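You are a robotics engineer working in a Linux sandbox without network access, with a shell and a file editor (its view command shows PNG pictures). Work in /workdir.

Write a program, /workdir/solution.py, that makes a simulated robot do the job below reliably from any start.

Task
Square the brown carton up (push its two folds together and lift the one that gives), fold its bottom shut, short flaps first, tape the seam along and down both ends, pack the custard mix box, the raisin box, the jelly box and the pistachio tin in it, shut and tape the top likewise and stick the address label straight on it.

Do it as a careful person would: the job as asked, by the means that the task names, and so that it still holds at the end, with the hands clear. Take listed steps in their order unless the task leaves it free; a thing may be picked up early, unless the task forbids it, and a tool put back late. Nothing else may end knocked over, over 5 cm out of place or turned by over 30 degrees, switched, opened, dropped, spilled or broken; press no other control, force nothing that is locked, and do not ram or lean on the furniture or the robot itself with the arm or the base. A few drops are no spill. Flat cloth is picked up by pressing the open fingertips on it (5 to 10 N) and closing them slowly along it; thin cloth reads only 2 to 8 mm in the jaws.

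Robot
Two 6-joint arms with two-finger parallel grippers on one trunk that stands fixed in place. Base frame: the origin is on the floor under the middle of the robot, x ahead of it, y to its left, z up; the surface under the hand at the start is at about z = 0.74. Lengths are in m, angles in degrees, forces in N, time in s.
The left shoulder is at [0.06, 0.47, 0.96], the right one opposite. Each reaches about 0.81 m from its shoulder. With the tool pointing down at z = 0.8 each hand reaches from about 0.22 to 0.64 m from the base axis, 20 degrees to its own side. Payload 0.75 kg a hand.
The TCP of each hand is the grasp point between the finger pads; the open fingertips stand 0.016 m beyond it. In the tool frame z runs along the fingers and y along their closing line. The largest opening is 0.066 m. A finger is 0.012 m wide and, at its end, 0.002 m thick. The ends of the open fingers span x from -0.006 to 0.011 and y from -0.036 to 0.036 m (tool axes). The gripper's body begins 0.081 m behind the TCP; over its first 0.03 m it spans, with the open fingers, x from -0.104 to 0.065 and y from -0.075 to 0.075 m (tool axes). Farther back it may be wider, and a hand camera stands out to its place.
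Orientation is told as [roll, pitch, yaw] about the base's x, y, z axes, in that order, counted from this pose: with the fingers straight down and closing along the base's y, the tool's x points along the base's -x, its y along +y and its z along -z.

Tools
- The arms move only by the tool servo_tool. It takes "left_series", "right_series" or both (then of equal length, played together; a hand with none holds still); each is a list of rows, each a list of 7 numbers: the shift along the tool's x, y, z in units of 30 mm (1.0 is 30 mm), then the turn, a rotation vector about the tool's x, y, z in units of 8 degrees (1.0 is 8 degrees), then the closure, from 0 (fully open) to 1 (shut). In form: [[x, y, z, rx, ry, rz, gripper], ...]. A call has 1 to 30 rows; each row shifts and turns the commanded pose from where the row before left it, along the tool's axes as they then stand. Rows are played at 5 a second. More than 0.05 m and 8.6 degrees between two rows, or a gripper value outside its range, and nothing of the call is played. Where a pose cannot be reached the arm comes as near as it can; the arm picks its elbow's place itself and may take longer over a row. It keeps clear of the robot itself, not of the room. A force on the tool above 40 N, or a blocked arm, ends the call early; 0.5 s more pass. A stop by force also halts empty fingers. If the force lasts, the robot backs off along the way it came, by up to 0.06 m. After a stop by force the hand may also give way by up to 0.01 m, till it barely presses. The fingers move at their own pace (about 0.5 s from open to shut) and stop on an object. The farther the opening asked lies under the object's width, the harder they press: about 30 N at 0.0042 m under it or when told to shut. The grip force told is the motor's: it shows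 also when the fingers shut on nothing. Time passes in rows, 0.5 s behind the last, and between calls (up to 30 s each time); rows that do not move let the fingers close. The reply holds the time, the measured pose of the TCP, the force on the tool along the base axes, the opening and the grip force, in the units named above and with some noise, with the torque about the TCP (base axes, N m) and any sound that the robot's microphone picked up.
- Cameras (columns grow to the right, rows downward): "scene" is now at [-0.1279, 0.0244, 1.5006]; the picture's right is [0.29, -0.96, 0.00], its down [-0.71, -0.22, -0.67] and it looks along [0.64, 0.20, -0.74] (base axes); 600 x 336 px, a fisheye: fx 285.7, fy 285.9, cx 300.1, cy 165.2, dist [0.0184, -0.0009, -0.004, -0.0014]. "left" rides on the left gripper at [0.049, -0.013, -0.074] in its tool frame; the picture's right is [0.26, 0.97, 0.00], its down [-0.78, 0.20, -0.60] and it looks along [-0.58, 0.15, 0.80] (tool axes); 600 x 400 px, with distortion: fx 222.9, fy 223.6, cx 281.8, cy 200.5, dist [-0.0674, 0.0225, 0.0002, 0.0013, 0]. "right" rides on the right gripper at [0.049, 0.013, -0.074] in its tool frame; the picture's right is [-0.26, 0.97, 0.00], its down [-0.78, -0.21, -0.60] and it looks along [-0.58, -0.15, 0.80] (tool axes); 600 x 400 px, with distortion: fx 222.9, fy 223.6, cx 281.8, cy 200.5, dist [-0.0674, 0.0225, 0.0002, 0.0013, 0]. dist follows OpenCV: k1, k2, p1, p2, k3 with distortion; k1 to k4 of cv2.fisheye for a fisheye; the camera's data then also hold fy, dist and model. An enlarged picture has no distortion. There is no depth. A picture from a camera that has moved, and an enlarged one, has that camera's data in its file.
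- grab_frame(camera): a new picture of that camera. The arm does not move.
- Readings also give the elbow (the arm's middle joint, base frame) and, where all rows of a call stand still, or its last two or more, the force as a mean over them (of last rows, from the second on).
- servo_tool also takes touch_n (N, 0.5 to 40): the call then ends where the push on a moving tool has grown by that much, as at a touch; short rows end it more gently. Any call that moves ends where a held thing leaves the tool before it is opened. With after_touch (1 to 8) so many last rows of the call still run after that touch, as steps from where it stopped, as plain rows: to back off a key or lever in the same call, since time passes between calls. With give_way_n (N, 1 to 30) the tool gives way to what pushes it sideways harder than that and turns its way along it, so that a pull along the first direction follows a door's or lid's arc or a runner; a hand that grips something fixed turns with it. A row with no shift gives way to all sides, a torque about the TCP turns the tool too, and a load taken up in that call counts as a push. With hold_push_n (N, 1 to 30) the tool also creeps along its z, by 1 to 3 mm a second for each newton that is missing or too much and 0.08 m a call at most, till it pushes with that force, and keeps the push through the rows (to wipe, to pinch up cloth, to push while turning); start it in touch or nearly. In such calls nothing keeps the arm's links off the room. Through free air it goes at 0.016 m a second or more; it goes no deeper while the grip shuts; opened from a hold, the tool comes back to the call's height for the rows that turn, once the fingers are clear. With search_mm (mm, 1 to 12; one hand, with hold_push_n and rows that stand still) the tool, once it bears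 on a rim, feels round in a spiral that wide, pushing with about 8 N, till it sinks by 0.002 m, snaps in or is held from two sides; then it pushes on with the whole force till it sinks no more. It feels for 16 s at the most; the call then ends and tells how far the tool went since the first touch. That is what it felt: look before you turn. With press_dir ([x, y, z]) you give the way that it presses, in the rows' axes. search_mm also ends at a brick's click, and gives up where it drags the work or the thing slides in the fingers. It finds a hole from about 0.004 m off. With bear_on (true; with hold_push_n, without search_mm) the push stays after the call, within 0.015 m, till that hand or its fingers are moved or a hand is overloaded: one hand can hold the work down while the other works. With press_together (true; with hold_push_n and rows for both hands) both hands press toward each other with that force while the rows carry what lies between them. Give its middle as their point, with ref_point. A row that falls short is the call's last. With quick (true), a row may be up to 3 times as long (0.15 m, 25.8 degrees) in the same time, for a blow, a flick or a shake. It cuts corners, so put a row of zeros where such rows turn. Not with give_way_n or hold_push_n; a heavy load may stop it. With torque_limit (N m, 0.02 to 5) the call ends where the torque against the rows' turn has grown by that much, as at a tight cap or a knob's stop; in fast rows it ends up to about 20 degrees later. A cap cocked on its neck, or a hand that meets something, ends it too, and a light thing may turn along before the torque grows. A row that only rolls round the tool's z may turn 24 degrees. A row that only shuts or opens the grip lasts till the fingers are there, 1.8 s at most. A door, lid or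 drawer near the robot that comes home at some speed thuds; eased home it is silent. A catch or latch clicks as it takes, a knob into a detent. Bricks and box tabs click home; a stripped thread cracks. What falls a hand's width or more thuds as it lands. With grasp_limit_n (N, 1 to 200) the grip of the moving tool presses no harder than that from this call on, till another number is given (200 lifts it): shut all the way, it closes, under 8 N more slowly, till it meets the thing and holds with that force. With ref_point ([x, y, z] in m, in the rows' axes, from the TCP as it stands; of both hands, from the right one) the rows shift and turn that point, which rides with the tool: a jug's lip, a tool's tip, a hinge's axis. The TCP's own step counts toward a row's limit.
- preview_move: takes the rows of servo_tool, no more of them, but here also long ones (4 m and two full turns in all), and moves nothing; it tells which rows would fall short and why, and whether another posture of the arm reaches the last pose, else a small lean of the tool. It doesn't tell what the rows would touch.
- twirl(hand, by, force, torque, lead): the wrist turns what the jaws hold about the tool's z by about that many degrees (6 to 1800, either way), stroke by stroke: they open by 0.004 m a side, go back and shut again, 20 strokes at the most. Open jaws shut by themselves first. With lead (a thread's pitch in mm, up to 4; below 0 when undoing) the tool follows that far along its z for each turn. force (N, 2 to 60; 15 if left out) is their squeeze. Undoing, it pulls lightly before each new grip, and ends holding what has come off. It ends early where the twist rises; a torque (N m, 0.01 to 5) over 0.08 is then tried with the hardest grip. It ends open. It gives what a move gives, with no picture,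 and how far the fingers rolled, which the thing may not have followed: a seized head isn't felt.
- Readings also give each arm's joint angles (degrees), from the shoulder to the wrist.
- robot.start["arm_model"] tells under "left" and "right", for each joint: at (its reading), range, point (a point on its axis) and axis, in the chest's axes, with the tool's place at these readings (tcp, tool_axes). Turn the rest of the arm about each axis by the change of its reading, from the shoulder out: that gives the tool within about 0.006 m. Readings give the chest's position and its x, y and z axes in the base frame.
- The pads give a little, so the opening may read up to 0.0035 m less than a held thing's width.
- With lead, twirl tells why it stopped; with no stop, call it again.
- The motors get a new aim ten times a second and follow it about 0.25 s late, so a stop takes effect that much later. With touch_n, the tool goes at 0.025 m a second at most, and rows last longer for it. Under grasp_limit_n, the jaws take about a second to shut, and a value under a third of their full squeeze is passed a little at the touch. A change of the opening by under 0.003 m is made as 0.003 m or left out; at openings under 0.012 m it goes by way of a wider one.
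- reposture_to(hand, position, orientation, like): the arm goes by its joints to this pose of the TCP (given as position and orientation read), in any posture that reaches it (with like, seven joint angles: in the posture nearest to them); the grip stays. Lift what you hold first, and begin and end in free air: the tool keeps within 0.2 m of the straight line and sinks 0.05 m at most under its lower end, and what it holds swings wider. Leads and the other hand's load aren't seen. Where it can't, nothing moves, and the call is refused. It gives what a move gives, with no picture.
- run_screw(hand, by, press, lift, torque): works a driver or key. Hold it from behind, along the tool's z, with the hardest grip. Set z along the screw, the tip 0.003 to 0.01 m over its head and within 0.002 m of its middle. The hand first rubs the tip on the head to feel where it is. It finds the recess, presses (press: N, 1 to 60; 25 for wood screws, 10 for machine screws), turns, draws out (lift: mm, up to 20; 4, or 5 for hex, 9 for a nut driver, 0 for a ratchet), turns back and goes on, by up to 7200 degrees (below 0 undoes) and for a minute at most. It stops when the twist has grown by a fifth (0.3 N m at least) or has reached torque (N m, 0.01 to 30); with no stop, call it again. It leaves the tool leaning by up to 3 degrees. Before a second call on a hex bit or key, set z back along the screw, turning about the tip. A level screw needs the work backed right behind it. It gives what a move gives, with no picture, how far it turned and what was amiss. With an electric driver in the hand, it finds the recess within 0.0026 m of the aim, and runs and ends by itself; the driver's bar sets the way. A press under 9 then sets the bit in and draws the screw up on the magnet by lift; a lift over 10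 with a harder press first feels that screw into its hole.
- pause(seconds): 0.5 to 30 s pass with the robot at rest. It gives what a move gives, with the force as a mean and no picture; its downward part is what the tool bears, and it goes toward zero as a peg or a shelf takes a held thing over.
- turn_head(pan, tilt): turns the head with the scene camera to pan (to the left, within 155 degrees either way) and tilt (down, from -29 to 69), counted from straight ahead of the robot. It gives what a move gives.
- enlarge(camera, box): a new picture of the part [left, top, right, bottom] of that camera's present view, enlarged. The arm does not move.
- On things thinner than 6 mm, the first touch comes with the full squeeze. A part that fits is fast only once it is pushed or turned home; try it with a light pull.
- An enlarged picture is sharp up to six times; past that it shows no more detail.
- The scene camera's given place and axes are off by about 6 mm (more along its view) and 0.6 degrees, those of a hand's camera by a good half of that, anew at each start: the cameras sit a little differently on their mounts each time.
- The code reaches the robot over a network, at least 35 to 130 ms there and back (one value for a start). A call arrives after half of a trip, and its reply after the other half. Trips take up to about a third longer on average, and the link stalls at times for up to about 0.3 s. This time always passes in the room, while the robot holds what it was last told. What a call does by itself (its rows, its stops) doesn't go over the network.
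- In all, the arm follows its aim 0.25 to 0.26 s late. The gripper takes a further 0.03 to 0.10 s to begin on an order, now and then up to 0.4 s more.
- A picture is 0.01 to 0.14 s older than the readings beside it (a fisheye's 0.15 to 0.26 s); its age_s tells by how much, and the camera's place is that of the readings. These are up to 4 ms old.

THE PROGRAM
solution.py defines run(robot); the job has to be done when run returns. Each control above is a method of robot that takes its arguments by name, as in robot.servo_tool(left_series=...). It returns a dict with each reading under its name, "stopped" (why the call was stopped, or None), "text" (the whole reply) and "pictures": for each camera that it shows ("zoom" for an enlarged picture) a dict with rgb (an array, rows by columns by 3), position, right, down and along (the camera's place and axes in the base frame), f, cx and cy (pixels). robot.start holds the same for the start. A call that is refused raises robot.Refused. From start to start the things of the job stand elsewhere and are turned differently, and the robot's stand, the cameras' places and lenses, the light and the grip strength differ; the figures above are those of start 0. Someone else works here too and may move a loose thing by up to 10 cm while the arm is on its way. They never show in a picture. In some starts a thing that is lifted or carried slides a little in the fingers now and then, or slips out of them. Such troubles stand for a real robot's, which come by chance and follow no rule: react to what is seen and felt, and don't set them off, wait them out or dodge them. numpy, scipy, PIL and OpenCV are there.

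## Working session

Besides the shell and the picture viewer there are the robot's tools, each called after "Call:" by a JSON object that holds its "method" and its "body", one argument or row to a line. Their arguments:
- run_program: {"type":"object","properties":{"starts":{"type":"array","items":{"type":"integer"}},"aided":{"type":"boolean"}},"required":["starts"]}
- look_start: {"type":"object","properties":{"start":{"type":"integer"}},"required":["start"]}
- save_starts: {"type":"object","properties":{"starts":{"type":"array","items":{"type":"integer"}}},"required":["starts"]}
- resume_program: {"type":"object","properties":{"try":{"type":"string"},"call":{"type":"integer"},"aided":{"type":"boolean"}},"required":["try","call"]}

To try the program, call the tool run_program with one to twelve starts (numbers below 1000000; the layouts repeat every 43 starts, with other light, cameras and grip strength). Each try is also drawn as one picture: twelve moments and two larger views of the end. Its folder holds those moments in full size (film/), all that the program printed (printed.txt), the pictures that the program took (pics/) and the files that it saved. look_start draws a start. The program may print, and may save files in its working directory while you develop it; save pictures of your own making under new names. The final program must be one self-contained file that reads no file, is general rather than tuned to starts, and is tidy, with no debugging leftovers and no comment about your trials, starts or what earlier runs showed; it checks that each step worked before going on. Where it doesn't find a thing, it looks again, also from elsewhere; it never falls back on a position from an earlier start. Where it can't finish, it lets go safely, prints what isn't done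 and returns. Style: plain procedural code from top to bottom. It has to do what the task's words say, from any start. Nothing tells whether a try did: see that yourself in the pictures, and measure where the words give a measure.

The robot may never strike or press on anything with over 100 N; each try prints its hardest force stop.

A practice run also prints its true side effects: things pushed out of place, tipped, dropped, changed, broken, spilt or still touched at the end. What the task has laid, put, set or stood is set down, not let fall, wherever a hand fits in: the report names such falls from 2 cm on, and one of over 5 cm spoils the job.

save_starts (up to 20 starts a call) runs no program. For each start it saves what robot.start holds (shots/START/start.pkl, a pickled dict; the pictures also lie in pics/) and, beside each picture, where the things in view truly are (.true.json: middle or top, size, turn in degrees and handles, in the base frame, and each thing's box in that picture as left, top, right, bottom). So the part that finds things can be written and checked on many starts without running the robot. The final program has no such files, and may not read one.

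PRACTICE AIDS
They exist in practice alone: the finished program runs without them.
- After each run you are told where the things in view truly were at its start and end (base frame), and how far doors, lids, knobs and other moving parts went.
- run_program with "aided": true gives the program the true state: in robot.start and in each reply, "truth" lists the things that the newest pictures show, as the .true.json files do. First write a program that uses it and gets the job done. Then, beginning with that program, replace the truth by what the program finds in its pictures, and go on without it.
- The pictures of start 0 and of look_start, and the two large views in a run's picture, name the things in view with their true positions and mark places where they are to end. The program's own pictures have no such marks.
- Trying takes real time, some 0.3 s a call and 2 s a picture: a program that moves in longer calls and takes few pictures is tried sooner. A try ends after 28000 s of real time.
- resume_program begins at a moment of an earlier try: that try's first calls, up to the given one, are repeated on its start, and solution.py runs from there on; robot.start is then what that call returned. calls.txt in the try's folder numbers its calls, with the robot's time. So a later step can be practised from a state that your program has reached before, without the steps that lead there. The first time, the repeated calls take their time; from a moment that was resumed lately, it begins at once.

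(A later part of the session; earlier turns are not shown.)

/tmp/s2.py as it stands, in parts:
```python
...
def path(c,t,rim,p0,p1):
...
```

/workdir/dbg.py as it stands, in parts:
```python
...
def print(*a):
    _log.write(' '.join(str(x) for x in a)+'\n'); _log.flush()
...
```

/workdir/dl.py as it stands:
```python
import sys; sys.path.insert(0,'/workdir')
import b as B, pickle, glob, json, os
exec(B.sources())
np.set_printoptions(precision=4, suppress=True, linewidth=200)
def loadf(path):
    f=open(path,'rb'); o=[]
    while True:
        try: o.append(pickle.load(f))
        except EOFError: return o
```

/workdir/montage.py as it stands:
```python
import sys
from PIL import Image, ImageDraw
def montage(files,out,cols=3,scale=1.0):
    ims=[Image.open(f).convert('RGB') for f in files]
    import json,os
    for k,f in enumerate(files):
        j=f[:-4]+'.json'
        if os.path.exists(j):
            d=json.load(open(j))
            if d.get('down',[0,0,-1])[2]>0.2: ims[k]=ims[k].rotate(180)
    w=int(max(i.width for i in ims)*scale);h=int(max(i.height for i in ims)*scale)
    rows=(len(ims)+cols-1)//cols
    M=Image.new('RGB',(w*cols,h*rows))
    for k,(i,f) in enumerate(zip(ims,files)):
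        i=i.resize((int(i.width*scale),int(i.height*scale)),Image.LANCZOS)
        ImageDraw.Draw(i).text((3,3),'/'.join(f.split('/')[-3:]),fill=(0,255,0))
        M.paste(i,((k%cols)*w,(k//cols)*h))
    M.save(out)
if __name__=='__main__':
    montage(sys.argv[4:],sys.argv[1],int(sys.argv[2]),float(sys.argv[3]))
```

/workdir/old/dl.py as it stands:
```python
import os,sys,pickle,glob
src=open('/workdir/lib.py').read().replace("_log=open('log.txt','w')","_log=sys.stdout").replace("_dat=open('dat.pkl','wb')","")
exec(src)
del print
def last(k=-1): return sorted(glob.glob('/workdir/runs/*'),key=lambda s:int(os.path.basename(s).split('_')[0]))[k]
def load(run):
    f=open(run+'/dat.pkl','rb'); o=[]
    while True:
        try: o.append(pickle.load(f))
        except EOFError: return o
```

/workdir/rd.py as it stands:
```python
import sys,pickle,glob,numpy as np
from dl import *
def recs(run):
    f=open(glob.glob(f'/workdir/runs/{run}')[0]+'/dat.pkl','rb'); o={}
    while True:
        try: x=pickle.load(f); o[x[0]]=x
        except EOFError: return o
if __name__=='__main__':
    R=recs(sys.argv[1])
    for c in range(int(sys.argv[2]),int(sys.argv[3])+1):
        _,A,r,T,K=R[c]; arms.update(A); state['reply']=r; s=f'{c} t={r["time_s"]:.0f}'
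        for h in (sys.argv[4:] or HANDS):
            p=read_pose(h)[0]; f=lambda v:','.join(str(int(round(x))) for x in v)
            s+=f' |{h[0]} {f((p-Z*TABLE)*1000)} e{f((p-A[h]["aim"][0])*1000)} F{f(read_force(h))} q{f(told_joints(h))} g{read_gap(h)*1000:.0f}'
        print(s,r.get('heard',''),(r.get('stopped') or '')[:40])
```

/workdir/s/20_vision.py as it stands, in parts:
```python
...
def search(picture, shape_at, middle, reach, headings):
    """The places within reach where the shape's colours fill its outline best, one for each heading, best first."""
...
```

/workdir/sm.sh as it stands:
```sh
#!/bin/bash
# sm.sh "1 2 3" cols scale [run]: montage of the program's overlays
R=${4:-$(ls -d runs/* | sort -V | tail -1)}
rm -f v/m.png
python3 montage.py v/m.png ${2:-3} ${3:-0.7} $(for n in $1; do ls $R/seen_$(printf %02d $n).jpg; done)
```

View /workdir/v/m.png

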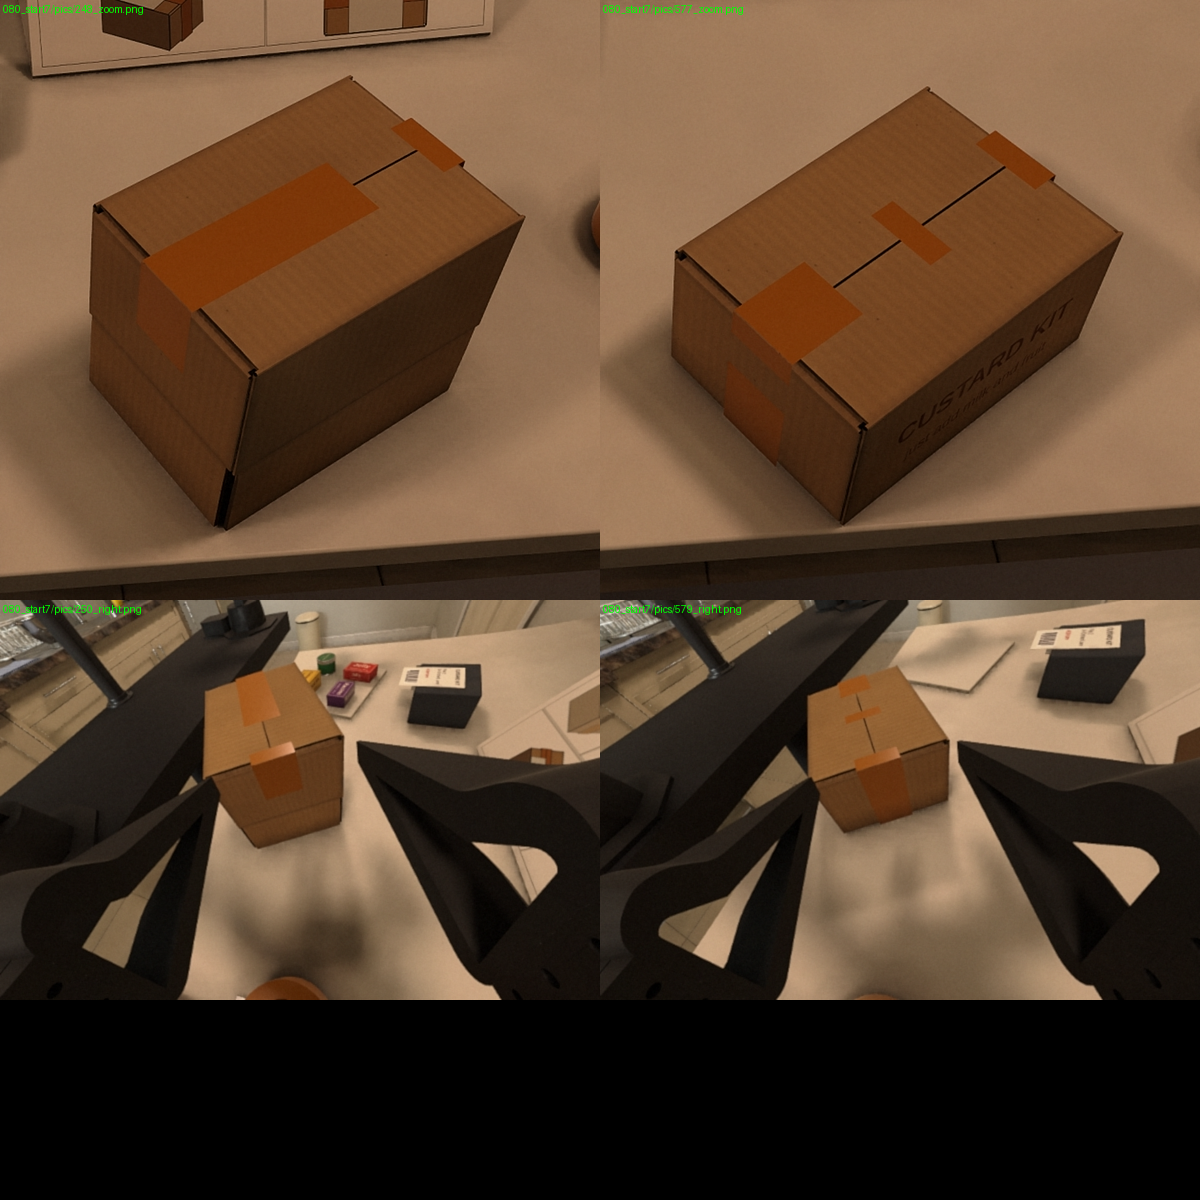

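```bash
cd /workdir && python3 rd.py 080_start7 176 191 right | cut -c1-150; python3 rd.py 080_start7 495 511 right | cut -c1-150; for s in 0 1 5 9 17; do echo "# $s"; grep -E 'true=' runs/080_start$s/log.txt | grep -v hang | awk '{printf "%s %s %s|", $2, $4, $5} END {print ""}' | sed 's/L[0-9,-]*//g' | cut -c1-900; grep -E '  tape' runs/080_start$s/log.txt; done
```

```text
176 t=364 |r 524,-419,258 e0,-1,0 F7,-4,-6 q-15,13,97,55,68,-50 g22  
177 t=365 |r 523,-418,259 e0,0,1 F8,-6,-4 q-14,13,97,56,68,-50 g22 rip 
178 t=366 |r 521,-417,278 e-3,1,-1 F4,-5,-7 q-14,12,95,54,71,-47 g22 rip 
179 t=368 |r 522,-416,302 e-3,0,-2 F4,-5,-7 q-14,11,91,53,74,-43 g22 rip 
180 t=371 |r 514,-391,331 e-4,12,0 F3,0,-5 q-10,7,91,50,72,-37 g22  
181 t=373 |r 501,-382,359 e-2,0,1 F6,-1,-3 q-6,0,92,42,68,-34 g22  
182 t=375 |r 486,-359,369 e-2,-3,2 F7,0,-2 q0,-6,95,34,61,-30 g22  
183 t=377 |r 478,-355,358 e-2,-11,-4 F6,-2,0 q4,-8,99,28,57,-30 g22 rip 
184 t=379 |r 464,-324,359 e3,-21,-7 F8,-6,-2 q13,-11,101,16,53,-21 g23 rip 
185 t=382 |r 429,-255,376 e-6,-1,6 F1,1,-3 q30,-14,101,2,50,1 g22 rip 
186 t=384 |r 429,-255,376 e-6,-1,6 F0,0,-3 q30,-14,101,2,50,1 g22  
187 t=385 |r 429,-255,375 e-6,-1,5 F0,0,-3 q30,-14,101,2,50,1 g22  
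188 t=388 |r 429,-255,375 e-6,-1,5 F0,1,-4 q30,-14,101,2,50,1 g22  
189 t=390 |r 429,-255,375 e-6,-1,4 F0,0,-4 q30,-14,101,2,50,1 g22  
190 t=394 |r 376,-164,377 e0,-4,6 F-1,-3,2 q59,-6,95,-36,63,34 g22 snap, rip, rip, rip 
191 t=398 |r 328,-90,363 e-1,0,5 F0,-5,2 q76,8,84,-50,78,42 g22 rip, rip 
495 t=1031 |r 519,-410,191 e1,-5,2 F8,-4,-5 q-14,19,102,59,64,-62 g22 rip 
496 t=1032 |r 519,-408,191 e1,-3,2 F7,-5,-5 q-14,19,102,59,64,-62 g22  
497 t=1034 |r 516,-407,211 e-2,-2,1 F4,-5,-7 q-13,18,101,57,66,-59 g22 rip 
498 t=1036 |r 517,-407,236 e-2,-2,1 F4,-5,-8 q-13,15,99,56,69,-55 g22 rip 
499 t=1038 |r 506,-379,264 e-6,12,2 F6,-1,-6 q-9,10,100,53,66,-49 g22 rip 
500 t=1040 |r 495,-369,294 e-1,2,5 F6,-1,-4 q-5,2,102,47,60,-46 g22  
501 t=1042 |r 477,-348,303 e0,-2,6 F5,0,-5 q1,-5,107,40,53,-41 g22  
502 t=1044 |r 466,-337,293 e-3,-3,1 F6,0,0 q6,-8,111,34,48,-40 g22  
503 t=1046 |r 441,-295,296 e-4,0,-1 F4,2,-2 q17,-11,114,23,42,-25 g22  
504 t=1049 |r 410,-249,299 e-6,0,-1 F5,2,-3 q31,-14,115,5,38,-3 g22  
505 t=1050 |r 410,-249,300 e-7,0,-1 F4,2,-2 q31,-14,115,5,38,-3 g22  
506 t=1052 |r 409,-249,300 e-7,0,-1 F4,2,-3 q31,-14,115,5,38,-3 g22  
507 t=1055 |r 409,-249,300 e-7,0,-1 F4,2,-3 q31,-14,115,5,38,-3 g22  
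508 t=1056 |r 409,-249,300 e-7,0,-1 F2,1,-4 q31,-14,115,5,38,-3 g22  
509 t=1061 |r 347,-154,302 e-8,2,1 F-2,-5,-5 q63,-7,109,-40,52,45 g22 snap, rip 
510 t=1065 |r 301,-82,292 e-5,4,3 F-1,-5,0 q79,8,97,-52,69,54 g22 snap, rip 
511 t=1068 |r 266,-38,273 e-9,7,0 F0,-6,-5 q86,20,86,-56,80,56 g22 rip 
# 0
-0.122 rip -123,-1,-47|-0.122 -122,-1,-47 |-0.122 rip -120,-4,-28|-0.122 rip -119,-3,-2|-0.118 rip -99,4,21|-0.112 -105,-2,27 |-0.1 -100,0,27 |-0.1 -104,-1,16 |-0.07 rip -69,-2,16|-0.03 rip -27,-3,17|0.02 rip, rip|0.06 rip, rip,|0.085 rip 86,3,14|0.108 rip 115,0,10|0.124 129,1,-10 |0.126 129,3,-15 |0.122 rip 112,1,-13|0.122 rip 111,0,-32|0.122 109,1,-41 |0.122 107,1,-43 |0.122 snap 108,0,-45|0.145 147,0,-42 |-0.122 rip -127,0,-47|-0.122 -123,0,-46 |-0.122 rip -121,-2,-25|-0.122 rip -121,-2,0|-0.118 rip -100,1,22|-0.112 -108,3,31 |-0.1 -103,1,30 |-0.1 -105,-4,14 |-0.07 rip -69,-4,14|-0.03 rip -28,-3,14|0.02 rip, rip,|0.06 rip, rip,|0.085 rip 93,4,14|0.108 121,1,5 |0.124 134,3,-7 |0.126 133,4,-11 |0.122 rip 112,1,-8|0.122 rip 110,0,-30|0.122 rip 108,3,-38|0.122 107,-1,-41 |0.122 snap 108,0,-41|0.145 151,0,-39 |
  tape 0.41 [1.1 1.2 1.1 1.1 1.2 1.2 1.2 1.2 1.2 1.1 1.2 1.1 1.1 1.1]
  tape 0.46 [0.6 0.6 0.6 0.6 0.6]
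  tape 0.46 [1.  1.1 1.  1.  1. ]
  tape 0.42 [1.1 1.1 1.1 1.1 1.1 1.1 1.1 1.1 1.1 1.1 1.1 1.2 1.1 1.1]
  tape 0.47 [0.7 0.7 0.7 0.7 0.7]
  tape 0.47 [0.7 0.9 0.9 0.9 0.9]
# 1
-0.122 -123,1,-46 |-0.122 rip -120,0,-45|-0.122 rip -119,-2,-25|-0.122 rip -119,-2,0|-0.118 rip -99,3,22|-0.112 -107,1,30 |-0.1 -101,1,30 |-0.1 -105,-2,17 |-0.07 rip -68,-2,17|-0.03 rip -26,-2,17|0.02 rip, rip,|0.06 rip, rip|0.085 rip 88,2,14|0.108 rip 120,0,1|0.124 133,2,-11 |0.126 132,2,-12 |0.122 rip 113,1,-11|0.122 rip 110,0,-33|0.122 109,1,-40 |0.122 108,0,-43 |0.122 snap 109,0,-44|0.145 150,-2,-43 |-0.122 rip -126,1,-46|-0.122 -123,1,-45 |-0.122 rip -120,-3,-24|-0.122 rip -120,-2,0|-0.118 rip -101,1,22|-0.112 -108,2,31 |-0.1 -102,1,29 |-0.1 -105,-4,14 |-0.07 rip -70,-4,14|-0.03 rip -28,-3,14|0.02 rip, rip,|0.06 rip, rip|0.085 rip, rip|0.108 116,0,4 |0.124 129,3,-9 |0.126 129,3,-11 |0.122 rip 110,1,-10|0.122 rip, rip|0.122 106,1,-39 |0.122 105,0,-40 |0.122 snap 106,0,-42|0.145 147,0,-41 |
  tape 0.41 [1.2 1.2 1.2 1.2 1.2 1.2 1.1 1.1 1.1 1.1 1.1 1.1 1.1 1.1]
  tape 0.47 [0.6 0.6 0.6 0.6 0.6]
  tape 0.47 [1.1 1.1 1.1 1.  1.1]
  tape 0.41 [1.1 1.1 1.1 1.1 1.1 1.1 1.1 1.1 1.1 1.1 1.1 1.1 1.  1.1]
  tape 0.47 [0.6 0.7 0.6 0.7 0.7]
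  tape 0.47 [0.9 0.9 0.9 0.9 0.9]
# 5
-0.122 -122,0,-45 |-0.122 rip -120,0,-45|-0.122 rip -117,-2,-25|-0.122 rip -118,-1,0|-0.118 rip -99,3,24|-0.112 -107,1,31 |-0.1 -100,0,31 |-0.1 -105,-3,18 |-0.07 rip -67,-3,17|-0.03 rip -24,-3,17|0.02 rip, rip,|0.06 rip, rip|0.085 rip 91,1,12|0.108 rip 123,-1,1|0.124 135,1,-13 |0.126 135,2,-15 |0.122 rip 114,2,-13|0.122 rip 111,1,-35|0.122 110,0,-42 |0.122 109,-1,-43 |0.122 snap 111,0,-45|0.145 154,-2,-45 |-0.122 rip -124,-2,-47|-0.122 snap, rip|-0.122 snap, rip|-0.122 rip -118,-1,-2|-0.118 rip -96,2,20|-0.112 -103,0,29 |-0.1 -98,1,28 |-0.1 -102,-4,15 |-0.07 rip -64,-5,14|-0.03 rip -24,-1,14|0.02 rip, rip,|0.06 rip, rip|0.085 rip, rip|0.108 119,-1,-3 |0.124 133,2,-14 |0.126 133,2,-18 |0.122 rip 111,0,-16|0.122 rip 109,1,-36|0.122 108,0,-45 |0.122 107,-1,-48 |0.122 snap 108,-1,-48|0.145 151,0,-48 |
  tape 0.41 [1.2 1.2 1.2 1.2 1.1 1.2 1.2 1.2 1.2 1.2 1.2 1.2 1.2 1.2]
  tape 0.46 [0.7 0.7 0.7 0.7 0.7]
  tape 0.47 [0.9 0.9 1.  0.9 1. ]
  tape 0.41 [1.1 1.2 1.2 1.2 1.2 1.2 1.2 1.2 1.1 1.2 1.1 1.2 1.2 1.2]
  tape 0.46 [0.7 0.7 0.7 0.7 0.7]
  tape 0.48 [0.9 0.9 0.9 0.9 0.9]
# 9
-0.122 rip -122,-1,-47|-0.122 -120,0,-46 |-0.122 rip -119,-3,-28|-0.122 rip -119,0,-2|-0.118 rip -98,3,22|-0.112 -107,1,31 |-0.1 -98,0,30 |-0.1 -102,-2,17 |-0.07 rip -65,-2,17|-0.03 rip -24,-1,18|0.02 rip, rip,|0.06 rip, rip|0.085 rip, rip|0.108 126,-3,-1 |0.124 137,1,-11 |0.126 137,2,-15 |0.122 rip 117,2,-13|0.122 rip 114,0,-37|0.122 113,0,-41 |0.122 112,1,-43 |0.122 snap 113,0,-44|0.145 156,-2,-45 |-0.122 rip -127,-2,-47|-0.122 -125,-1,-47 |-0.122 rip -122,-2,-27|-0.122 rip -122,-1,-3|-0.118 rip -99,4,20|-0.112 -107,0,31 |-0.1 -101,0,29 |-0.1 -104,-3,15 |-0.07 rip -66,-3,14|-0.03 rip -26,-1,14|0.02 rip, rip,|0.06 rip, rip,|0.085 rip 91,3,13|0.108 123,0,3 |0.124 135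,2,-10 |0.126 135,2,-13 |0.122 rip 113,2,-10|0.122 rip, rip|0.122 109,-2,-40 |0.122 108,0,-42 |0.122 snap 108,1,-43|0.145 152,1,-44 |
  tape 0.42 [1.2 1.2 1.2 1.2 1.2 1.2 1.2 1.2 1.2 1.2 1.2 1.2 1.2 1.2]
  tape 0.48 [0.7 0.7 0.7 0.7 0.7]
  tape 0.52 [1.1 1.  1.1 1.1 1. ]
  tape 0.43 [1.2 1.2 1.2 1.2 1.2 1.2 1.2 1.2 1.1 1.1 1.2 1.1 1.1 1.2]
  tape 0.49 [0.7 0.7 0.7 0.7 0.8]
  tape 0.48 [0.9 0.9 0.9 0.9 0.8]
# 17
-0.122 -123,-1,-47 |-0.122 rip -120,-1,-45|-0.122 rip -118,-2,-27|-0.122 rip -118,-2,-2|-0.118 rip -96,3,22|-0.112 -104,-1,28 |-0.1 -97,2,28 |-0.1 -100,-3,16 |-0.07 rip -64,-3,16|-0.03 rip -22,-5,16|0.02 rip, rip|0.06 rip, rip,|0.085 rip 89,0,7|0.108 rip 111,2,6|0.124 135,-4,-20 |0.126 133,1,-22 |0.122 rip 114,1,-21|0.122 rip 112,0,-45|0.122 111,-1,-50 |0.122 110,-1,-53 |0.122 snap 111,0,-52|0.145 151,-1,-51 |-0.122 -126,-3,-48 |-0.122 rip -123,-2,-47|-0.122 rip -120,-3,-27|-0.122 rip -120,-2,-2|-0.118 rip -98,1,20|-0.112 -105,0,27 |-0.1 -97,1,27 |-0.1 -101,-4,13 |-0.07 rip -66,-3,14|-0.03 rip -25,-5,14|0.02 rip, rip|0.06 rip, rip,|0.085 rip 86,0,6|0.108 rip 117,-3,-5|0.124 130,-1,-20 |0.126 130,0,-23 |0.122 rip 111,1,-23|0.122 rip, snap,|0.145 146,-1,-49 |
  tape 0.43 [1.2 1.2 1.2 1.2 1.2 1.2 1.2 1.2 1.2 1.1 1.1 1.1 1.1 1.1]
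  tape 0.5 [0.9 0.9 0.9 0.9 0.8]
  tape 0.51 [1.2 1.1 1.2 1.2 1.2]
  tape 0.43 [1.2 1.1 1.2 1.1 1.1 1.1 1.1 1.1 1.1 1.1 1.1 1.1 1.1 1.1]
  tape 0.5 [0.7 0.7 0.7 0.7 0.7]
  tape 0.52 [0.7 1.  1.  1.  0.9]
```

```bash
cd /workdir && cat > /tmp/cmp.py <<'E'
import re,sys,pickle,glob
sys.path.insert(0,'/workdir')
from rd import *
for s in sys.argv[1:]:
    R=recs(s); print('#',s)
    for l in open(f'/workdir/runs/{s}/log.txt'):
        m=re.match(r'\[(\d+)\] (\S+) (\S+) (.*?) ?(-?\d+,-?\d+,-?\d+) L\S+ true=(\S+) dR=(\S+)',l)
        if m and m.group(2) in('-0.118','-0.112','-0.1','-0.07','-0.03','0.02','0.06'):
            r=R[int(m.group(1))][2]
            print(m.group(1),m.group(2),m.group(3),'told',m.group(5),'true',m.group(6),'dR',m.group(7),'F',np.round(r['right_force']).astype(int),m.group(4))
E
python3 /tmp/cmp.py 080_start7 080_start0 080_start17; grep CAL -A1 runs/080_start7/log.txt | cut -c1-700; grep -E "seen|stands|sealed" runs/080_start7/log.txt | sed -n 7,20p | cut -c1-140
```

```text
# 080_start7
180 -0.118 0.016 told -99,4,22 true -102,1,14 dR 0,0,2 F [ 3  0 -5] 
181 -0.112 0.028 told -108,1,31 true -112,-3,24 dR -1,0,2 F [ 6 -1 -3] 
182 -0.1 0.026 told -101,1,28 true -105,0,23 dR 0,1,2 F [ 7  0 -2] 
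183 -0.1 0.015 told -115,-8,9 true -119,-5,5 dR 5,1,2 F [ 6 -2  0] rip
184 -0.07 0.015 told -102,-7,5 true -122,-10,-1 dR -2,0,6 F [ 8 -6 -2] rip
185 -0.03 0.015 told -25,6,21 true -20,-1,16 dR 0,-1,-1 F [ 1  1 -3] rip
190 0.02 0.015 told 20,7,20 true 17,-5,15 dR -1,-2,0 F [-1 -3  2] snap, rip, rip, rip
191 0.06 0.015 told 65,5,18 true 59,-7,14 dR 0,-2,1 F [ 0 -5  2] rip, rip
499 -0.118 0.016 told -99,3,23 true -93,-7,17 dR -1,0,2 F [ 6 -1 -6] rip
500 -0.112 0.028 told -108,3,34 true -104,-4,28 dR 1,0,2 F [ 6 -1 -4] 
501 -0.1 0.026 told -102,1,31 true -99,1,26 dR 6,1,2 F [ 5  0 -5] 
502 -0.1 0.015 told -104,-5,14 true -97,-12,11 dR 1,0,1 F [6 0 0] 
503 -0.07 0.015 told -67,-3,14 true -59,-11,11 dR 0,-1,1 F [ 4  2 -2] 
504 -0.03 0.015 told -24,-3,14 true -16,-10,12 dR 0,-1,1 F [ 5  2 -3] 
509 0.02 0.015 told 35,2,14 true 42,-5,12 dR -1,-1,1 F [-2 -5 -5] snap, rip
510 0.06 0.015 told 77,6,14 true 84,2,12 dR -2,0,1 F [-1 -5  0] snap, rip
# 080_start0
178 -0.118 0.016 told -99,4,21 true -100,1,14 dR 0,0,2 F [ 3 -1 -6] rip
179 -0.112 0.028 told -105,-2,27 true -107,-9,21 dR -2,-1,2 F [ 3  0 -6] 
180 -0.1 0.026 told -100,0,27 true -101,-14,23 dR -8,-2,1 F [ 6  0 -2] 
181 -0.1 0.015 told -104,-1,16 true -100,-4,14 dR 0,0,0 F [ 4 -1  4] 
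182 -0.07 0.015 told -69,-2,16 true -64,-12,14 dR -6,-1,0 F [ 3 -1  5] rip
183 -0.03 0.015 told -27,-3,17 true -22,-8,14 dR -3,-1,0 F [-3 -1 -4] rip
188 0.02 0.015 told 15,6,17 true 17,0,15 dR -1,-1,0 F [ 0 -4  4] rip, rip
189 0.06 0.015 told 59,2,15 true 57,-2,14 dR 1,-1,1 F [-1 -6  2] rip, rip, rip
511 -0.118 0.016 told -100,1,22 true -98,-4,15 dR 0,0,3 F [ 5  0 -6] rip
512 -0.112 0.028 told -108,3,31 true -106,3,26 dR 3,1,2 F [ 5  0 -4] 
513 -0.1 0.026 told -103,1,30 true -102,2,25 dR 4,1,2 F [ 6 -1 -4] 
514 -0.1 0.015 told -105,-4,14 true -99,-8,11 dR 1,0,0 F [4 0 1] 
515 -0.07 0.015 told -69,-4,14 true -62,-9,12 dR 0,-1,0 F [5 0 1] rip
516 -0.03 0.015 told -28,-3,14 true -23,-9,11 dR -2,-1,1 F [ 4  1 -2] rip
521 0.02 0.015 told 25,3,14 true 28,0,12 dR 0,0,1 F [-2 -5 -2] rip, rip, rip
522 0.06 0.015 told 68,4,14 true 74,0,12 dR 0,-1,0 F [ 0 -5  1] rip, rip, rip
# 080_start17
219 -0.118 0.016 told -96,3,22 true -98,-2,15 dR -1,0,2 F [ 2 -1 -6] rip
220 -0.112 0.028 told -104,-1,28 true -107,-4,23 dR 1,0,2 F [ 4 -1 -3] 
221 -0.1 0.026 told -97,2,28 true -99,-2,24 dR 0,0,2 F [ 6  1 -2] 
222 -0.1 0.015 told -100,-3,16 true -97,-7,15 dR -1,0,0 F [4 0 6] 
223 -0.07 0.015 told -64,-3,16 true -62,-13,14 dR -4,-1,0 F [4 1 5] rip
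224 -0.03 0.015 told -22,-5,16 true -18,-12,15 dR -3,-1,0 F [-2 -2 -1] rip
229 0.02 0.015 told 18,2,15 true 14,-4,15 dR 1,-1,2 F [ 0 -4  6] rip, rip
230 0.06 0.015 told 62,-2,10 true 53,-9,14 dR -1,0,3 F [ 0 -5  4] rip, rip, rip
527 -0.118 0.016 told -98,1,20 true -96,-8,13 dR -2,-1,3 F [ 5 -2 -4] rip
528 -0.112 0.028 told -105,0,27 true -103,-3,21 dR 2,1,2 F [ 5 -1 -4] 
529 -0.1 0.026 told -97,1,27 true -98,7,22 dR 10,2,2 F [ 6  0 -4] 
530 -0.1 0.015 told -101,-4,13 true -93,-10,11 dR 1,0,0 F [ 4 -1  4] 
531 -0.07 0.015 told -66,-3,14 true -60,0,11 dR 8,1,0 F [3 0 5] rip
532 -0.03 0.015 told -25,-5,14 true -20,-8,11 dR 1,0,1 F [-3 -2 -2] rip
537 0.02 0.015 told 15,2,13 true 17,-3,12 dR -1,-1,1 F [-2 -4  6] rip, rip
538 0.06 0.015 told 58,-1,9 true 55,-3,11 dR 0,0,3 F [-1 -6  3] rip, rip, rip
CAL 0.8347348549854128 {'left': array([ 0.1825, -0.2547,  0.4192, -0.0897,  0.8371,  1.993 ]), 'right': array([-0.0597, -0.1894,  0.3339, -0.3162,  1.4727, -3.024 ])} {'left': array([ 0.0018, -0.0017, -0.0024, -0.0304,  0.0885,  0.0128]), 'right': array([-0.0008, -0.0015, -0.0011,  0.1798, -0.159 , -0.1331]), 'scene': array([ 0.0001, -0.0027, -0.0069, -0.3137,  0.0912,  0.7122])}
== 1 square the carton up [51] t=109.6
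[53] seen 7 scene 381,-250 [82.] 0.78 210
[69] seen 8 scene 363,-200 [92.6] 0.73 166
[101] seen 9 scene 321,-230 [91.9  2.2 -2.  -3.6 -7.4 -4. ] 0.87 204
[103] seen 10 scene 321,-230 [91.9  2.2 -2.  -3.7 -7.8 -4.6] 0.88 207
[116] seen 11 scene 380,-210 [121.8  -0.7  -4.1  -2.4  -2.8  -0.3] 0.86 244
[116] stands l=0 r=-0 f=0 b=-1 w=89.6 c=385,-209,916 -58 |r 297,-637,255 e-3,3,-5 F2,-3,1
[155] seen 12 scene 381,-212 [121.1  -1. ] 0.82 149
[158] seen 13 right 436,-558 [0.7] 0.80 102
[172] seen 14 scene 571,45927 [-0.2  0.   0.   0. ] 0.62 131
[172] seen 15 right 571,45927 [-0.2  0.   0.   0. ] 0.62 131
[215] seen 16 scene 379,-211 [119.6  -0.6] 0.74 157
[220] sealed l=90 r=90 f=90 b=90 w=90.0 c=386,-211,916 -61 |l 325,496,257 e-5,-4,-3 F2,1,0 |r 298,-638,255 e-2,2,-5 F5,-2,1
[222] seen 17 scene 379,-211 [119.6  -0.6] 0.75 159
[236] seen 18 scene 293,-169 [97.7 -0.9] 0.73 110
```

```bash
cd /workdir && cat > /tmp/err.py <<'E'
import re,sys
for s in sys.argv[1:]:
    L=open(f'/workdir/runs/{s}/log.txt').read().split('\n'); last=None; out=[]
    for l in L:
        m=re.search(r'seen (\d+) scene (-?\d+),(-?\d+) \[ *(-?[\d.]+)',l)
        if m and abs(int(m.group(3)))<1000: last=m
        m=re.search(r'(stands|sealed|hang).* c=(-?\d+),(-?\d+)',l)
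        if m and last: out.append(f"{m.group(1)[:2]}{last.group(1)}:{int(last.group(2))-int(m.group(2))},{int(last.group(3))-int(m.group(3))}")
    print(s,' '.join(out))
E
python3 /tmp/err.py 080_start0 080_start1 080_start5 080_start7 080_start9 080_start17; ./sm.sh "11 12 36 40" 2 0.9 runs/080_start7
```

```text
080_start0 st11:-1,-1 ha12:-4,2 se16:-2,-1 st18:-3,0 st21:-2,1 st23:-4,0 st26:-4,0 st29:-4,0 st32:-4,-1 st34:-4,-1 st37:-3,-1 ha38:-7,5 se42:-4,0 st43:-4,0
080_start1 st10:6,2 ha11:2,5 se15:5,2 st17:5,3 st20:4,3 st22:4,2 st25:4,2 st28:4,2 st31:4,2 st34:4,2 ha35:1,7 se39:2,2 st40:2,2 st42:2,2 st44:2,2
080_start5 st12:0,2 ha13:-4,3 se17:-1,1 st19:-2,2 st22:0,0 st24:-2,1 st27:-1,1 st30:-1,1 st33:-1,1 st36:-1,1 ha37:-5,7 se41:-3,2 st42:-3,2
080_start7 st11:-5,-1 ha12:-7,0 se16:-7,0 st18:-5,1 st21:-6,-1 st23:-7,-1 st26:-7,-1 st29:-7,-1 st32:-7,-1 st35:-7,-1 ha36:-14,5 se40:-11,1 st41:-11,1 st47:-11,1 st52:-11,1
080_start9 st11:3,-1 ha12:0,2 se16:2,0 st18:3,2 st21:2,1 st23:1,0 st26:1,0 st29:1,-1 st32:1,-1 st35:2,0 ha36:-4,2 se40:-2,-1 st41:-2,-1
080_start17 st11:0,-1 st13:0,-3 ha14:-3,1 se18:-2,0 st20:0,1 st23:-2,-1 st25:-1,-1 st28:0,-1 st31:0,-1 st34:0,-1 st37:0,-1 ha38:-5,5 se42:-4,1 st43:-3,1
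```

View /workdir/v/m.png

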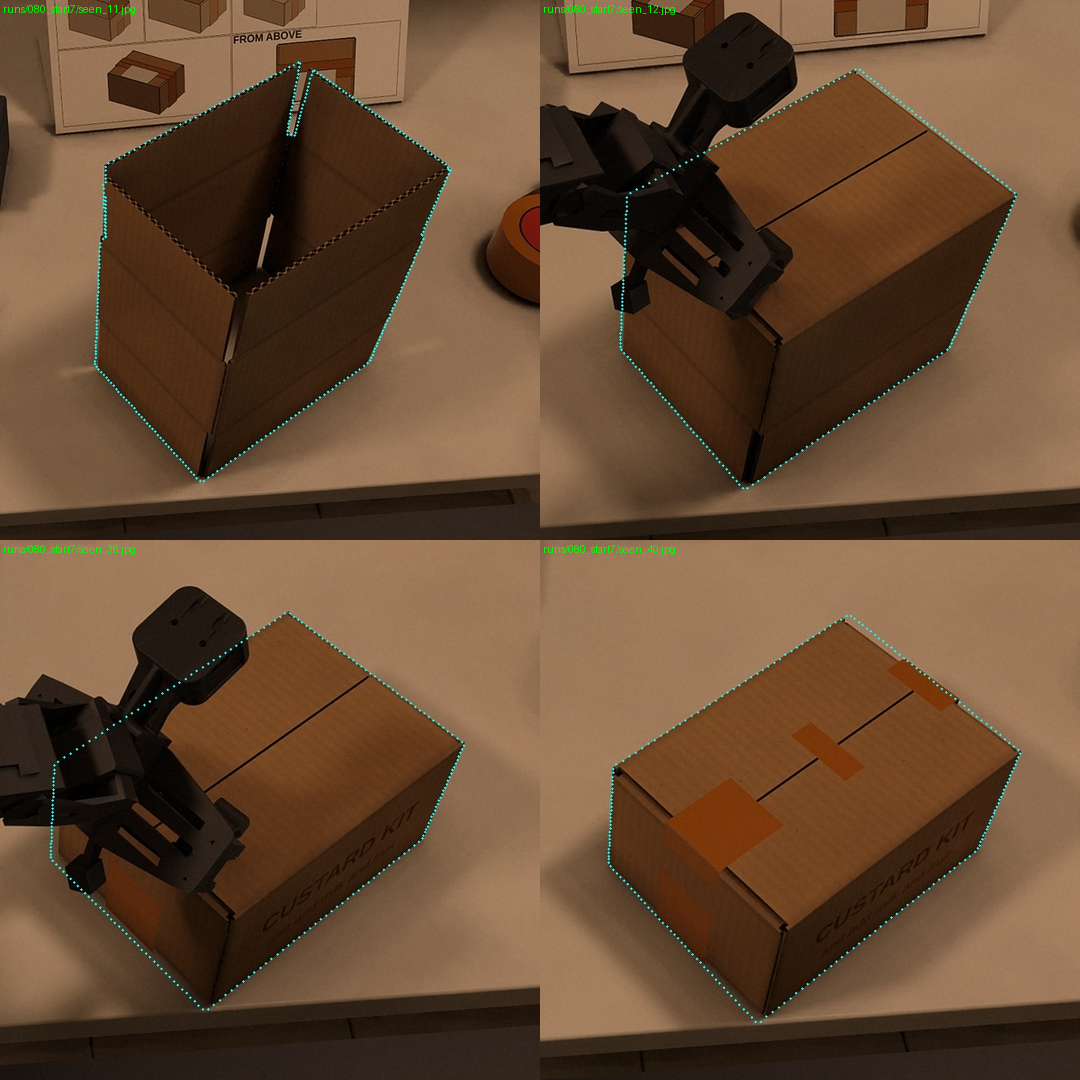

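```bash
cd /workdir && cat > /tmp/z.py <<'E'
import sys; sys.path.insert(0,'/workdir')
from rd import *
R=recs('080_start0')
for c in (215,548):
    T=R[c][3]
    for n,t in T.items():
        if 'carton' in n: print(c,n,{k:v for k,v in t.items() if k in('centre','top','size','foot_top_z','now')})
E
python3 /tmp/z.py; for s in 0 1 5 7 9 17; do grep -E "stands|hang|sealed" runs/080_start$s/log.txt | grep -B1 -A1 hang | grep -o -E "(stands|hang|sealed)|c=[-0-9]+,[-0-9]+" | tr '\n' ' '; echo; done
```

```text
215 brown carton inside {'top': [0.378, -0.21, 0.916], 'size': [0.198, 0.138]}
215 brown carton left wall {'centre': [0.326, -0.119, 0.869], 'now': 88.9}
215 brown carton left bottom flap {'centre': [0.344, -0.152, 0.918], 'now': 90.0}
215 brown carton front bottom flap {'centre': [0.345, -0.23, 0.922], 'now': 90.2}
215 brown carton left top flap {'centre': [0.326, -0.119, 0.782], 'now': 0.0}
215 brown carton front top flap {'centre': [0.312, -0.249, 0.778], 'now': -0.0}
215 brown carton back wall {'centre': [0.445, -0.175, 0.869], 'now': 91.1}
215 brown carton back bottom flap {'centre': [0.413, -0.193, 0.922], 'now': 90.3}
215 brown carton back top flap {'centre': [0.445, -0.175, 0.778], 'now': 0.1}
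215 brown carton {'centre': [0.312, -0.249, 0.869], 'size': [0.21, 0.106, 0.004], 'foot_top_z': [0.816, 0.922]}
215 brown carton right top flap {'centre': [0.432, -0.305, 0.782], 'now': -0.0}
215 brown carton right wall {'centre': [0.433, -0.303, 0.869], 'now': 88.9}
215 carton leaflet {'centre': [0.797, -0.216, 0.873], 'size': [0.42, 0.193, 0.265], 'foot_top_z': [0.74, 1.005]}
215 brown carton right bottom flap {'centre': [0.414, -0.27, 0.918], 'now': 90.0}
548 brown carton inside {'top': [0.378, -0.214, 0.748], 'size': [0.198, 0.138]}
548 brown carton left wall {'centre': [0.322, -0.126, 0.795], 'now': 89.0}
548 brown carton left bottom flap {'centre': [0.343, -0.157, 0.745], 'now': 89.7}
548 brown carton front bottom flap {'centre': [0.411, -0.194, 0.742], 'now': 90.0}
548 brown carton left top flap {'centre': [0.343, -0.158, 0.844], 'now': 89.9}
548 brown carton front top flap {'centre': [0.411, -0.195, 0.848], 'now': 90.2}
548 brown carton back wall {'centre': [0.314, -0.258, 0.795], 'now': 91.0}
548 brown carton back bottom flap {'centre': [0.346, -0.237, 0.742], 'now': 90.0}
548 brown carton back top flap {'centre': [0.346, -0.238, 0.848], 'now': 90.2}
548 brown carton {'centre': [0.443, -0.174, 0.795], 'size': [0.21, 0.106, 0.004], 'foot_top_z': [0.742, 0.848]}
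548 brown carton right top flap {'centre': [0.414, -0.275, 0.844], 'now': 89.9}
548 brown carton right wall {'centre': [0.435, -0.307, 0.795], 'now': 89.0}
548 carton leaflet {'centre': [0.797, -0.216, 0.873], 'size': [0.42, 0.193, 0.265], 'foot_top_z': [0.74, 1.005]}
548 brown carton right bottom flap {'centre': [0.414, -0.274, 0.745], 'now': 89.7}
stands c=379,-208 hang c=379,-212 sealed c=378,-210 stands c=378,-214 hang c=379,-215 sealed c=378,-214 
stands c=375,-211 hang c=379,-218 sealed c=379,-217 stands c=362,-223 hang c=362,-224 sealed c=362,-223 
stands c=381,-211 hang c=382,-213 sealed c=382,-212 stands c=380,-213 hang c=380,-214 sealed c=380,-213 
stands c=385,-209 hang c=388,-212 sealed c=386,-211 stands c=378,-212 hang c=378,-212 sealed c=378,-212 
stands c=378,-208 hang c=380,-211 sealed c=381,-211 stands c=374,-223 hang c=374,-223 sealed c=374,-223 
stands c=376,-205 hang c=375,-201 sealed c=377,-200 stands c=375,-212 hang c=375,-212 sealed c=375,-212 
```

```bash
cd /workdir && cat lay.py | head -30; echo ----; head -20 sweep.py; echo ---; cat dl.py | head -20; echo ---; cat dry.py; cat x/d.py; python3 -c "
import pickle;L=pickle.load(open('layouts.pkl','rb'));print(type(L),len(L));k=list(L)[0];print(k, L[k] if isinstance(L,dict) else '')" | cut -c1-1500
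```

```text
from dl import *
import json
def layout(n):
    T={}
    for f in glob.glob(f'/workdir/shots/{n}/pics/*.true.json'): T.update({t['name']:t for t in json.load(open(f))['things']})
    P={}
    if 'brown carton' in T:
        t=T['brown carton']; a=-vec(cos(t['yaw']),sin(t['yaw'])); P['carton']=vec(*(vec(*t['centre'][:2])-a*.075),heading(a))
    for g in GOODS:
        if g in T: P[g]=vec(*T[g]['centre'][:2],T[g]['yaw'])
    if 'red tape gun' in T: P['tape gun']=vec(*T['red tape gun']['centre'][:2],T['red tape gun']['yaw'])
    t=T['address label']; h=t['yaw']+90; P['label']=vec(*(vec(*t['centre'][:2])-.057*vec(cos(h),sin(h))),h)
    for k,g in (('leaf','carton leaflet'),('board','goods board')):
        if g in T: P[k]=vec(*T[g]['centre'][:2],T[g]['yaw'])
    return P
if __name__=='__main__':
    for n in map(int,sys.argv[1:]):
        P=layout(n); print(n,' '.join(f"{k[:4]} {v[0]*1000:.0f},{v[1]*1000:.0f},{v[2]:.0f}" for k,v in P.items() if k not in GOODS))
----
from dl import *
import dl
class Bad(Exception): pass
worst={}
def fake_play(paths,free=True,push=None,**o):
    for h,path in paths.items():
        q=arms[h]['joints']
        for pose in path:
            q=solve(h,pose,q)
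            if not allowed(q): raise Bad(h[0]+('R' if q is None else 'L')+tag[0]+(str(pose[0])+str(q) if VERB else ''))
            P=pose[0]+OUTLINE@pose[1].T
            if ((P[:,0]<.19)&(P[:,2]<.845)).any(): raise Bad('pl'+tag[0])
            d=np.linalg.norm(pose[0]-HAND*pose[1][:,2]-shoulder(h))
            if d>.599: raise Bad(h[0]+'r'+tag[0]+(f'{pose[0]} {d:.3f} {pose[1][:,2]}' if VERB else ''))
        arms[h].update(aim=path[-1],joints=q)
    return True
tag=['']; VERB=__name__!='__main__'
G=dl.__dict__
G.update(play=fake_play,pause=lambda s:None,jaws=lambda **k:None,brief=lambda s='':None,read_gap=lambda h:0,read_joints=lambda h:arms[h]['joints'],read_pose=lambda h:arms[h]['aim'])
def reset():
---
import sys; sys.path.insert(0,'/workdir')
import b as B, pickle, glob, json, os
exec(B.sources())
np.set_printoptions(precision=4, suppress=True, linewidth=200)
def loadf(path):
    f=open(path,'rb'); o=[]
    while True:
        try: o.append(pickle.load(f))
        except EOFError: return o
---
"""dry.py [truthRUN N]: run solution.py on an ideal robot from /tmp/from.pkl or start 19"""
import sys,os,pickle,builtins,traceback,json,glob,numpy as np
import b as B
if os.path.exists('/tmp/from.pkl'): d=pickle.load(open('/tmp/from.pkl','rb')); st,tr=d[2],dict(d[3]); sent={h:d[1][h]['sent'] for h in d[1]}
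else:
    st=pickle.load(open('/workdir/shots/19/start.pkl','rb')); tr={t['name']:t for t in json.load(open('/workdir/shots/19/pics/000_scene.true.json'))['things']}; sent=None
if len(sys.argv)>2: tr.update([x for x in B.load(sys.argv[1]) if x[0]<=int(sys.argv[2])][-1][3])
src=open('/workdir/solution.py').read().replace("open('log.txt','w')","open('/tmp/dry.log','w')").replace("open('dat.pkl','wb')","open('/dev/null','wb')")
L={'DRY':1}; exec(src,L); globals().update({k:L[k] for k in 'vec solve chain Rotation HANDS rot X Y Z DOWN TIP'.split()})
L['JOINT_LAG']*=0
BOX={'rail':((-.022,-.075,-.141),(.022,.075,-.097)),'mount':((-.106,-.025,-.166),(0,.025,-.097)),'cam':((0,-.012,-.116),(.066,.012,-.086)),'motor':((-.03,-.03,-.246),(.03,.03,-.141)),'fing':((-.02,-.04,-.097),(.02,.04,-.056))}
GR={n:np.stack(np.meshgrid(*[np.linspace(x,y,max(2,int((y-x)/.02)+1)) for x,y in zip(a,b)]),-1).reshape(-1,3) for n,(a,b) in BOX.items()}
A=np.radians(np.arange(0,360,20)); GUN=np.array([(x,y,z) for z in(-.029,0,.029) for x,y in [(-.105+.055*np.cos(a),.058+.055*np.sin(a)) for a in A]+[(.012*np.cos(a),.012*np.sin(a)) for a in A[::3]]+[(-x,.033+d) for x in np.arange(.16,.3,.02) for d in(-.012,.012)]+[(-x,-.012+x*.19) for x in np.arange(.02,.16,.02)]])
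GR['tip']=np.array([(0,0,-z) for z in(0,.02,.04)])
def cloud(h,q):
    (p,R),_,pt=chain(h,q); P=[];N=[]
    for n,g in GR.items():
        g=g+(vec(0,-.013 if h=='left' else .013,0) if n=='cam' else 0); P.append(p+g@R.T); N+=[n]*len(g)
    for k in np.linspace(0,1,8):
        for o in np.vstack([np.eye(3),-np.eye(3)])*.03: P.append([pt[2]+(pt[3]-pt[2])*k+o]); N.append('arm')
    if h=='right' and L['arms'][h]['point'].any():
        m,A=L['held_gun'](L['state']['gun']); g=m+(GUN+L['ROLLER'])@A.T; P.append(p+g@R.T); N+=['gun']*len(g)
    return np.vstack(P),N
class Mock:
    Refused=KeyError
    def __init__(s):
        s.r=dict(st); s.r['truth']=list(tr.values()); s.r['stopped']=None; s.r['text']=''; s.r['heard']='rip snap'; s.start=dict(s.r); s.n=0
        s.q={h:np.delete(st[h+'_joint angles'],2) for h in HANDS}
        s.P={h:(vec(*st[h+'_position']),Rotation.from_euler('xyz',st[h+'_orientation'],degrees=True).as_matrix()@DOWN) for h in HANDS}
        if sent: s.P={h:(p-R[:,2]*TIP,R) for h,(p,R) in sent.items()}
    def out(s):
        s.n+=1
        for h in HANDS:
            s.r[h+'_position']=list(s.P[h][0]); s.r[h+'_orientation']=list(Rotation.from_matrix(s.P[h][1]@DOWN).as_euler('xyz',degrees=True)); s.r[h+'_joint angles']=list(np.insert(s.q[h],2,0)); s.r[h+'_force']=[0,0,0]
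            s.r[h+'_finger_gap']=L.get('GAP',.004) if L['arms'][h]['grip']>.9 else .066
        pic=dict(rgb=np.zeros((336,600,3),np.uint8),position=vec(-.13,0,1.5),right=-Y,down=vec(-.8,0,-.6),along=vec(.6,0,-.8),f=285,cx=300,cy=165)
        return {**s.r,'pictures':{k:pic for k in('scene','left','right','zoom')}}
    def servo_tool(s,left_series=None,right_series=None,**kw):
        S={h:x for h,x in(('left',left_series),('right',right_series)) if x}; gap=(9,);low={h:(9,) for h in HANDS}; w={h:999 for h in HANDS}; jump=0; plat=''; near=(9,)
        for i in range(len(next(iter(S.values())))):
            for h,x in S.items():
                r=x[i]; p,R=s.P[h]; assert np.linalg.norm(r[:3])*.03<=.05 and np.linalg.norm(r[3:6])*8<=8.6,r
                p,R=s.P[h]=(p+R@vec(*r[:3])*.03,R@Rotation.from_rotvec(np.radians(vec(*r[3:6])*8)).as_matrix()); q=solve(h,(p+R[:,2]*TIP,R),s.q[h]); jump=max(jump,np.abs(q-s.q[h]).max()); s.q[h]=q; w[h]=min(w[h],abs(q[4]))
            C={h:cloud(h,s.q[h]) for h in HANDS}
            D=np.linalg.norm(C['left'][0][:,None]-C['right'][0][None],axis=2); a,b=np.unravel_index(D.argmin(),D.shape)
            gap=min(gap,(round(D[a,b],3),C['left'][1][a],C['right'][1][b]))
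            for h in S:
                k=C[h][0][:,2].argmin(); low[h]=min(low[h],(round(C[h][0][k,2]-.74,3),C[h][1][k]))
                bx=L['state'].get('box')
                if bx:
                    o=C[h][0]-bx['centre']; dd=np.maximum.reduce([abs(o@bx['along'])-.11,abs(o@np.cross(bx['along'],Z))-.078,o[:,2]-bx['rim']-.004]); dd[[n in('tip','fing') for n in C[h][1]]]=9; k=dd.argmin(); near=min(near,(round(dd[k],3),h,C[h][1][k]))
                if not(h=='right' and 'gun' in C[h][1]):
                    o=C[h][0]; m=(abs(o[:,1]+.45)<.08)&(abs(o[:,0]-.47)<.16)&(o[:,2]<.81)
                    if m.any(): plat+=' ONGUN' if 'ONGUN' not in plat else ''
                if ((C[h][0][:,0]<.195)&(C[h][0][:,2]<.845)).any(): plat=f' PLATFORM {h}'
        m=plat
        if near[0]<(-.024 if near[-1]=='gun' else .012): m+=f' BOX{near}'
        if gap[0]<.025: m+=f' GAP{gap}'
        for h in S:
            if low[h][0]<(.03 if low[h][1] not in('tip','fing') else 0): m+=f' LOW {h}{low[h]}'
            if w[h]<12: m+=f' SING {h} {w[h]:.0f}'
        if jump>15: m+=f' JUMP {jump:.0f}'
        if m or V: builtins.print(s.n+1,{h[0]:' '.join(str(int(x)) for x in s.q[h]) for h in S},m.replace('np.float64',''))
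        return s.out()
    def __getattr__(s,n): return lambda **k: s.out()
def _sight(camera,shape_at,guess,*a): return np.array(guess,float)
L.update(close_up=lambda *a:None,covered=lambda *a:True,lay_ready=lambda:vec(.39,-.15,93),inbox=lambda n:'',lab=lambda:'')
L.update(shot=lambda *a:None,sight=_sight,lies_at=lambda *a:True,measure_gun=lambda:None,gun_note=lambda t:None,grab=lambda c:None,enlarge=lambda *a:None,brief=lambda t='':builtins.print('   -',t[:30]) if V else None)
V=os.environ.get('V')
try:
    L['wake_up'](L['Spy'](Mock())); L['restore'](); L['main'](); print('dry ok')
except Exception: print(traceback.format_exc()[-500:])
def main():
    state['places']={'custard mix box':vec(0.2897,0.1955,92.7835),'pistachio tin':vec(0.2895,0.3208,0.),'jelly box':vec(0.4,0.3106,-2.937),'raisin box':vec(0.4003,0.1906,92.9732),'tape gun':vec(0.502,-0.411,-3),'carton':vec(.39,-.15,93)}
    state['goods']={name: np.append(state['places'][name], BOARD) for name in GOODS}
    def g(h):
        import inspect; f=inspect.stack()[1]
        return {'pinch_card':.003,'take_gun':.022}.get(f.function) or GOODS[f.frame.f_locals.get('name','jelly box')][1][1]
    globals()['read_gap']=g
    park(*HANDS); stages(1)
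<class 'dict'> 20
0 {'custard mix box': array([  0.314,   0.103, -85.   ]), 'pistachio tin': array([  0.31 ,   0.228, -88.   ]), 'jelly box': array([ 0.421,  0.222, -1.   ]), 'raisin box': array([  0.425,   0.102, -85.   ]), 'label': array([ 0.50013885,  0.11997612, -4.        ]), 'board': array([  0.373,   0.16 , -88.   ]), 'carton': array([ 0.3410155 , -0.20376744, 86.18592517]), 'tape gun': array([ 0.49194693, -0.55651863, -3.31144969]), 'gs': (np.float32(0.68), 0.95)}
```

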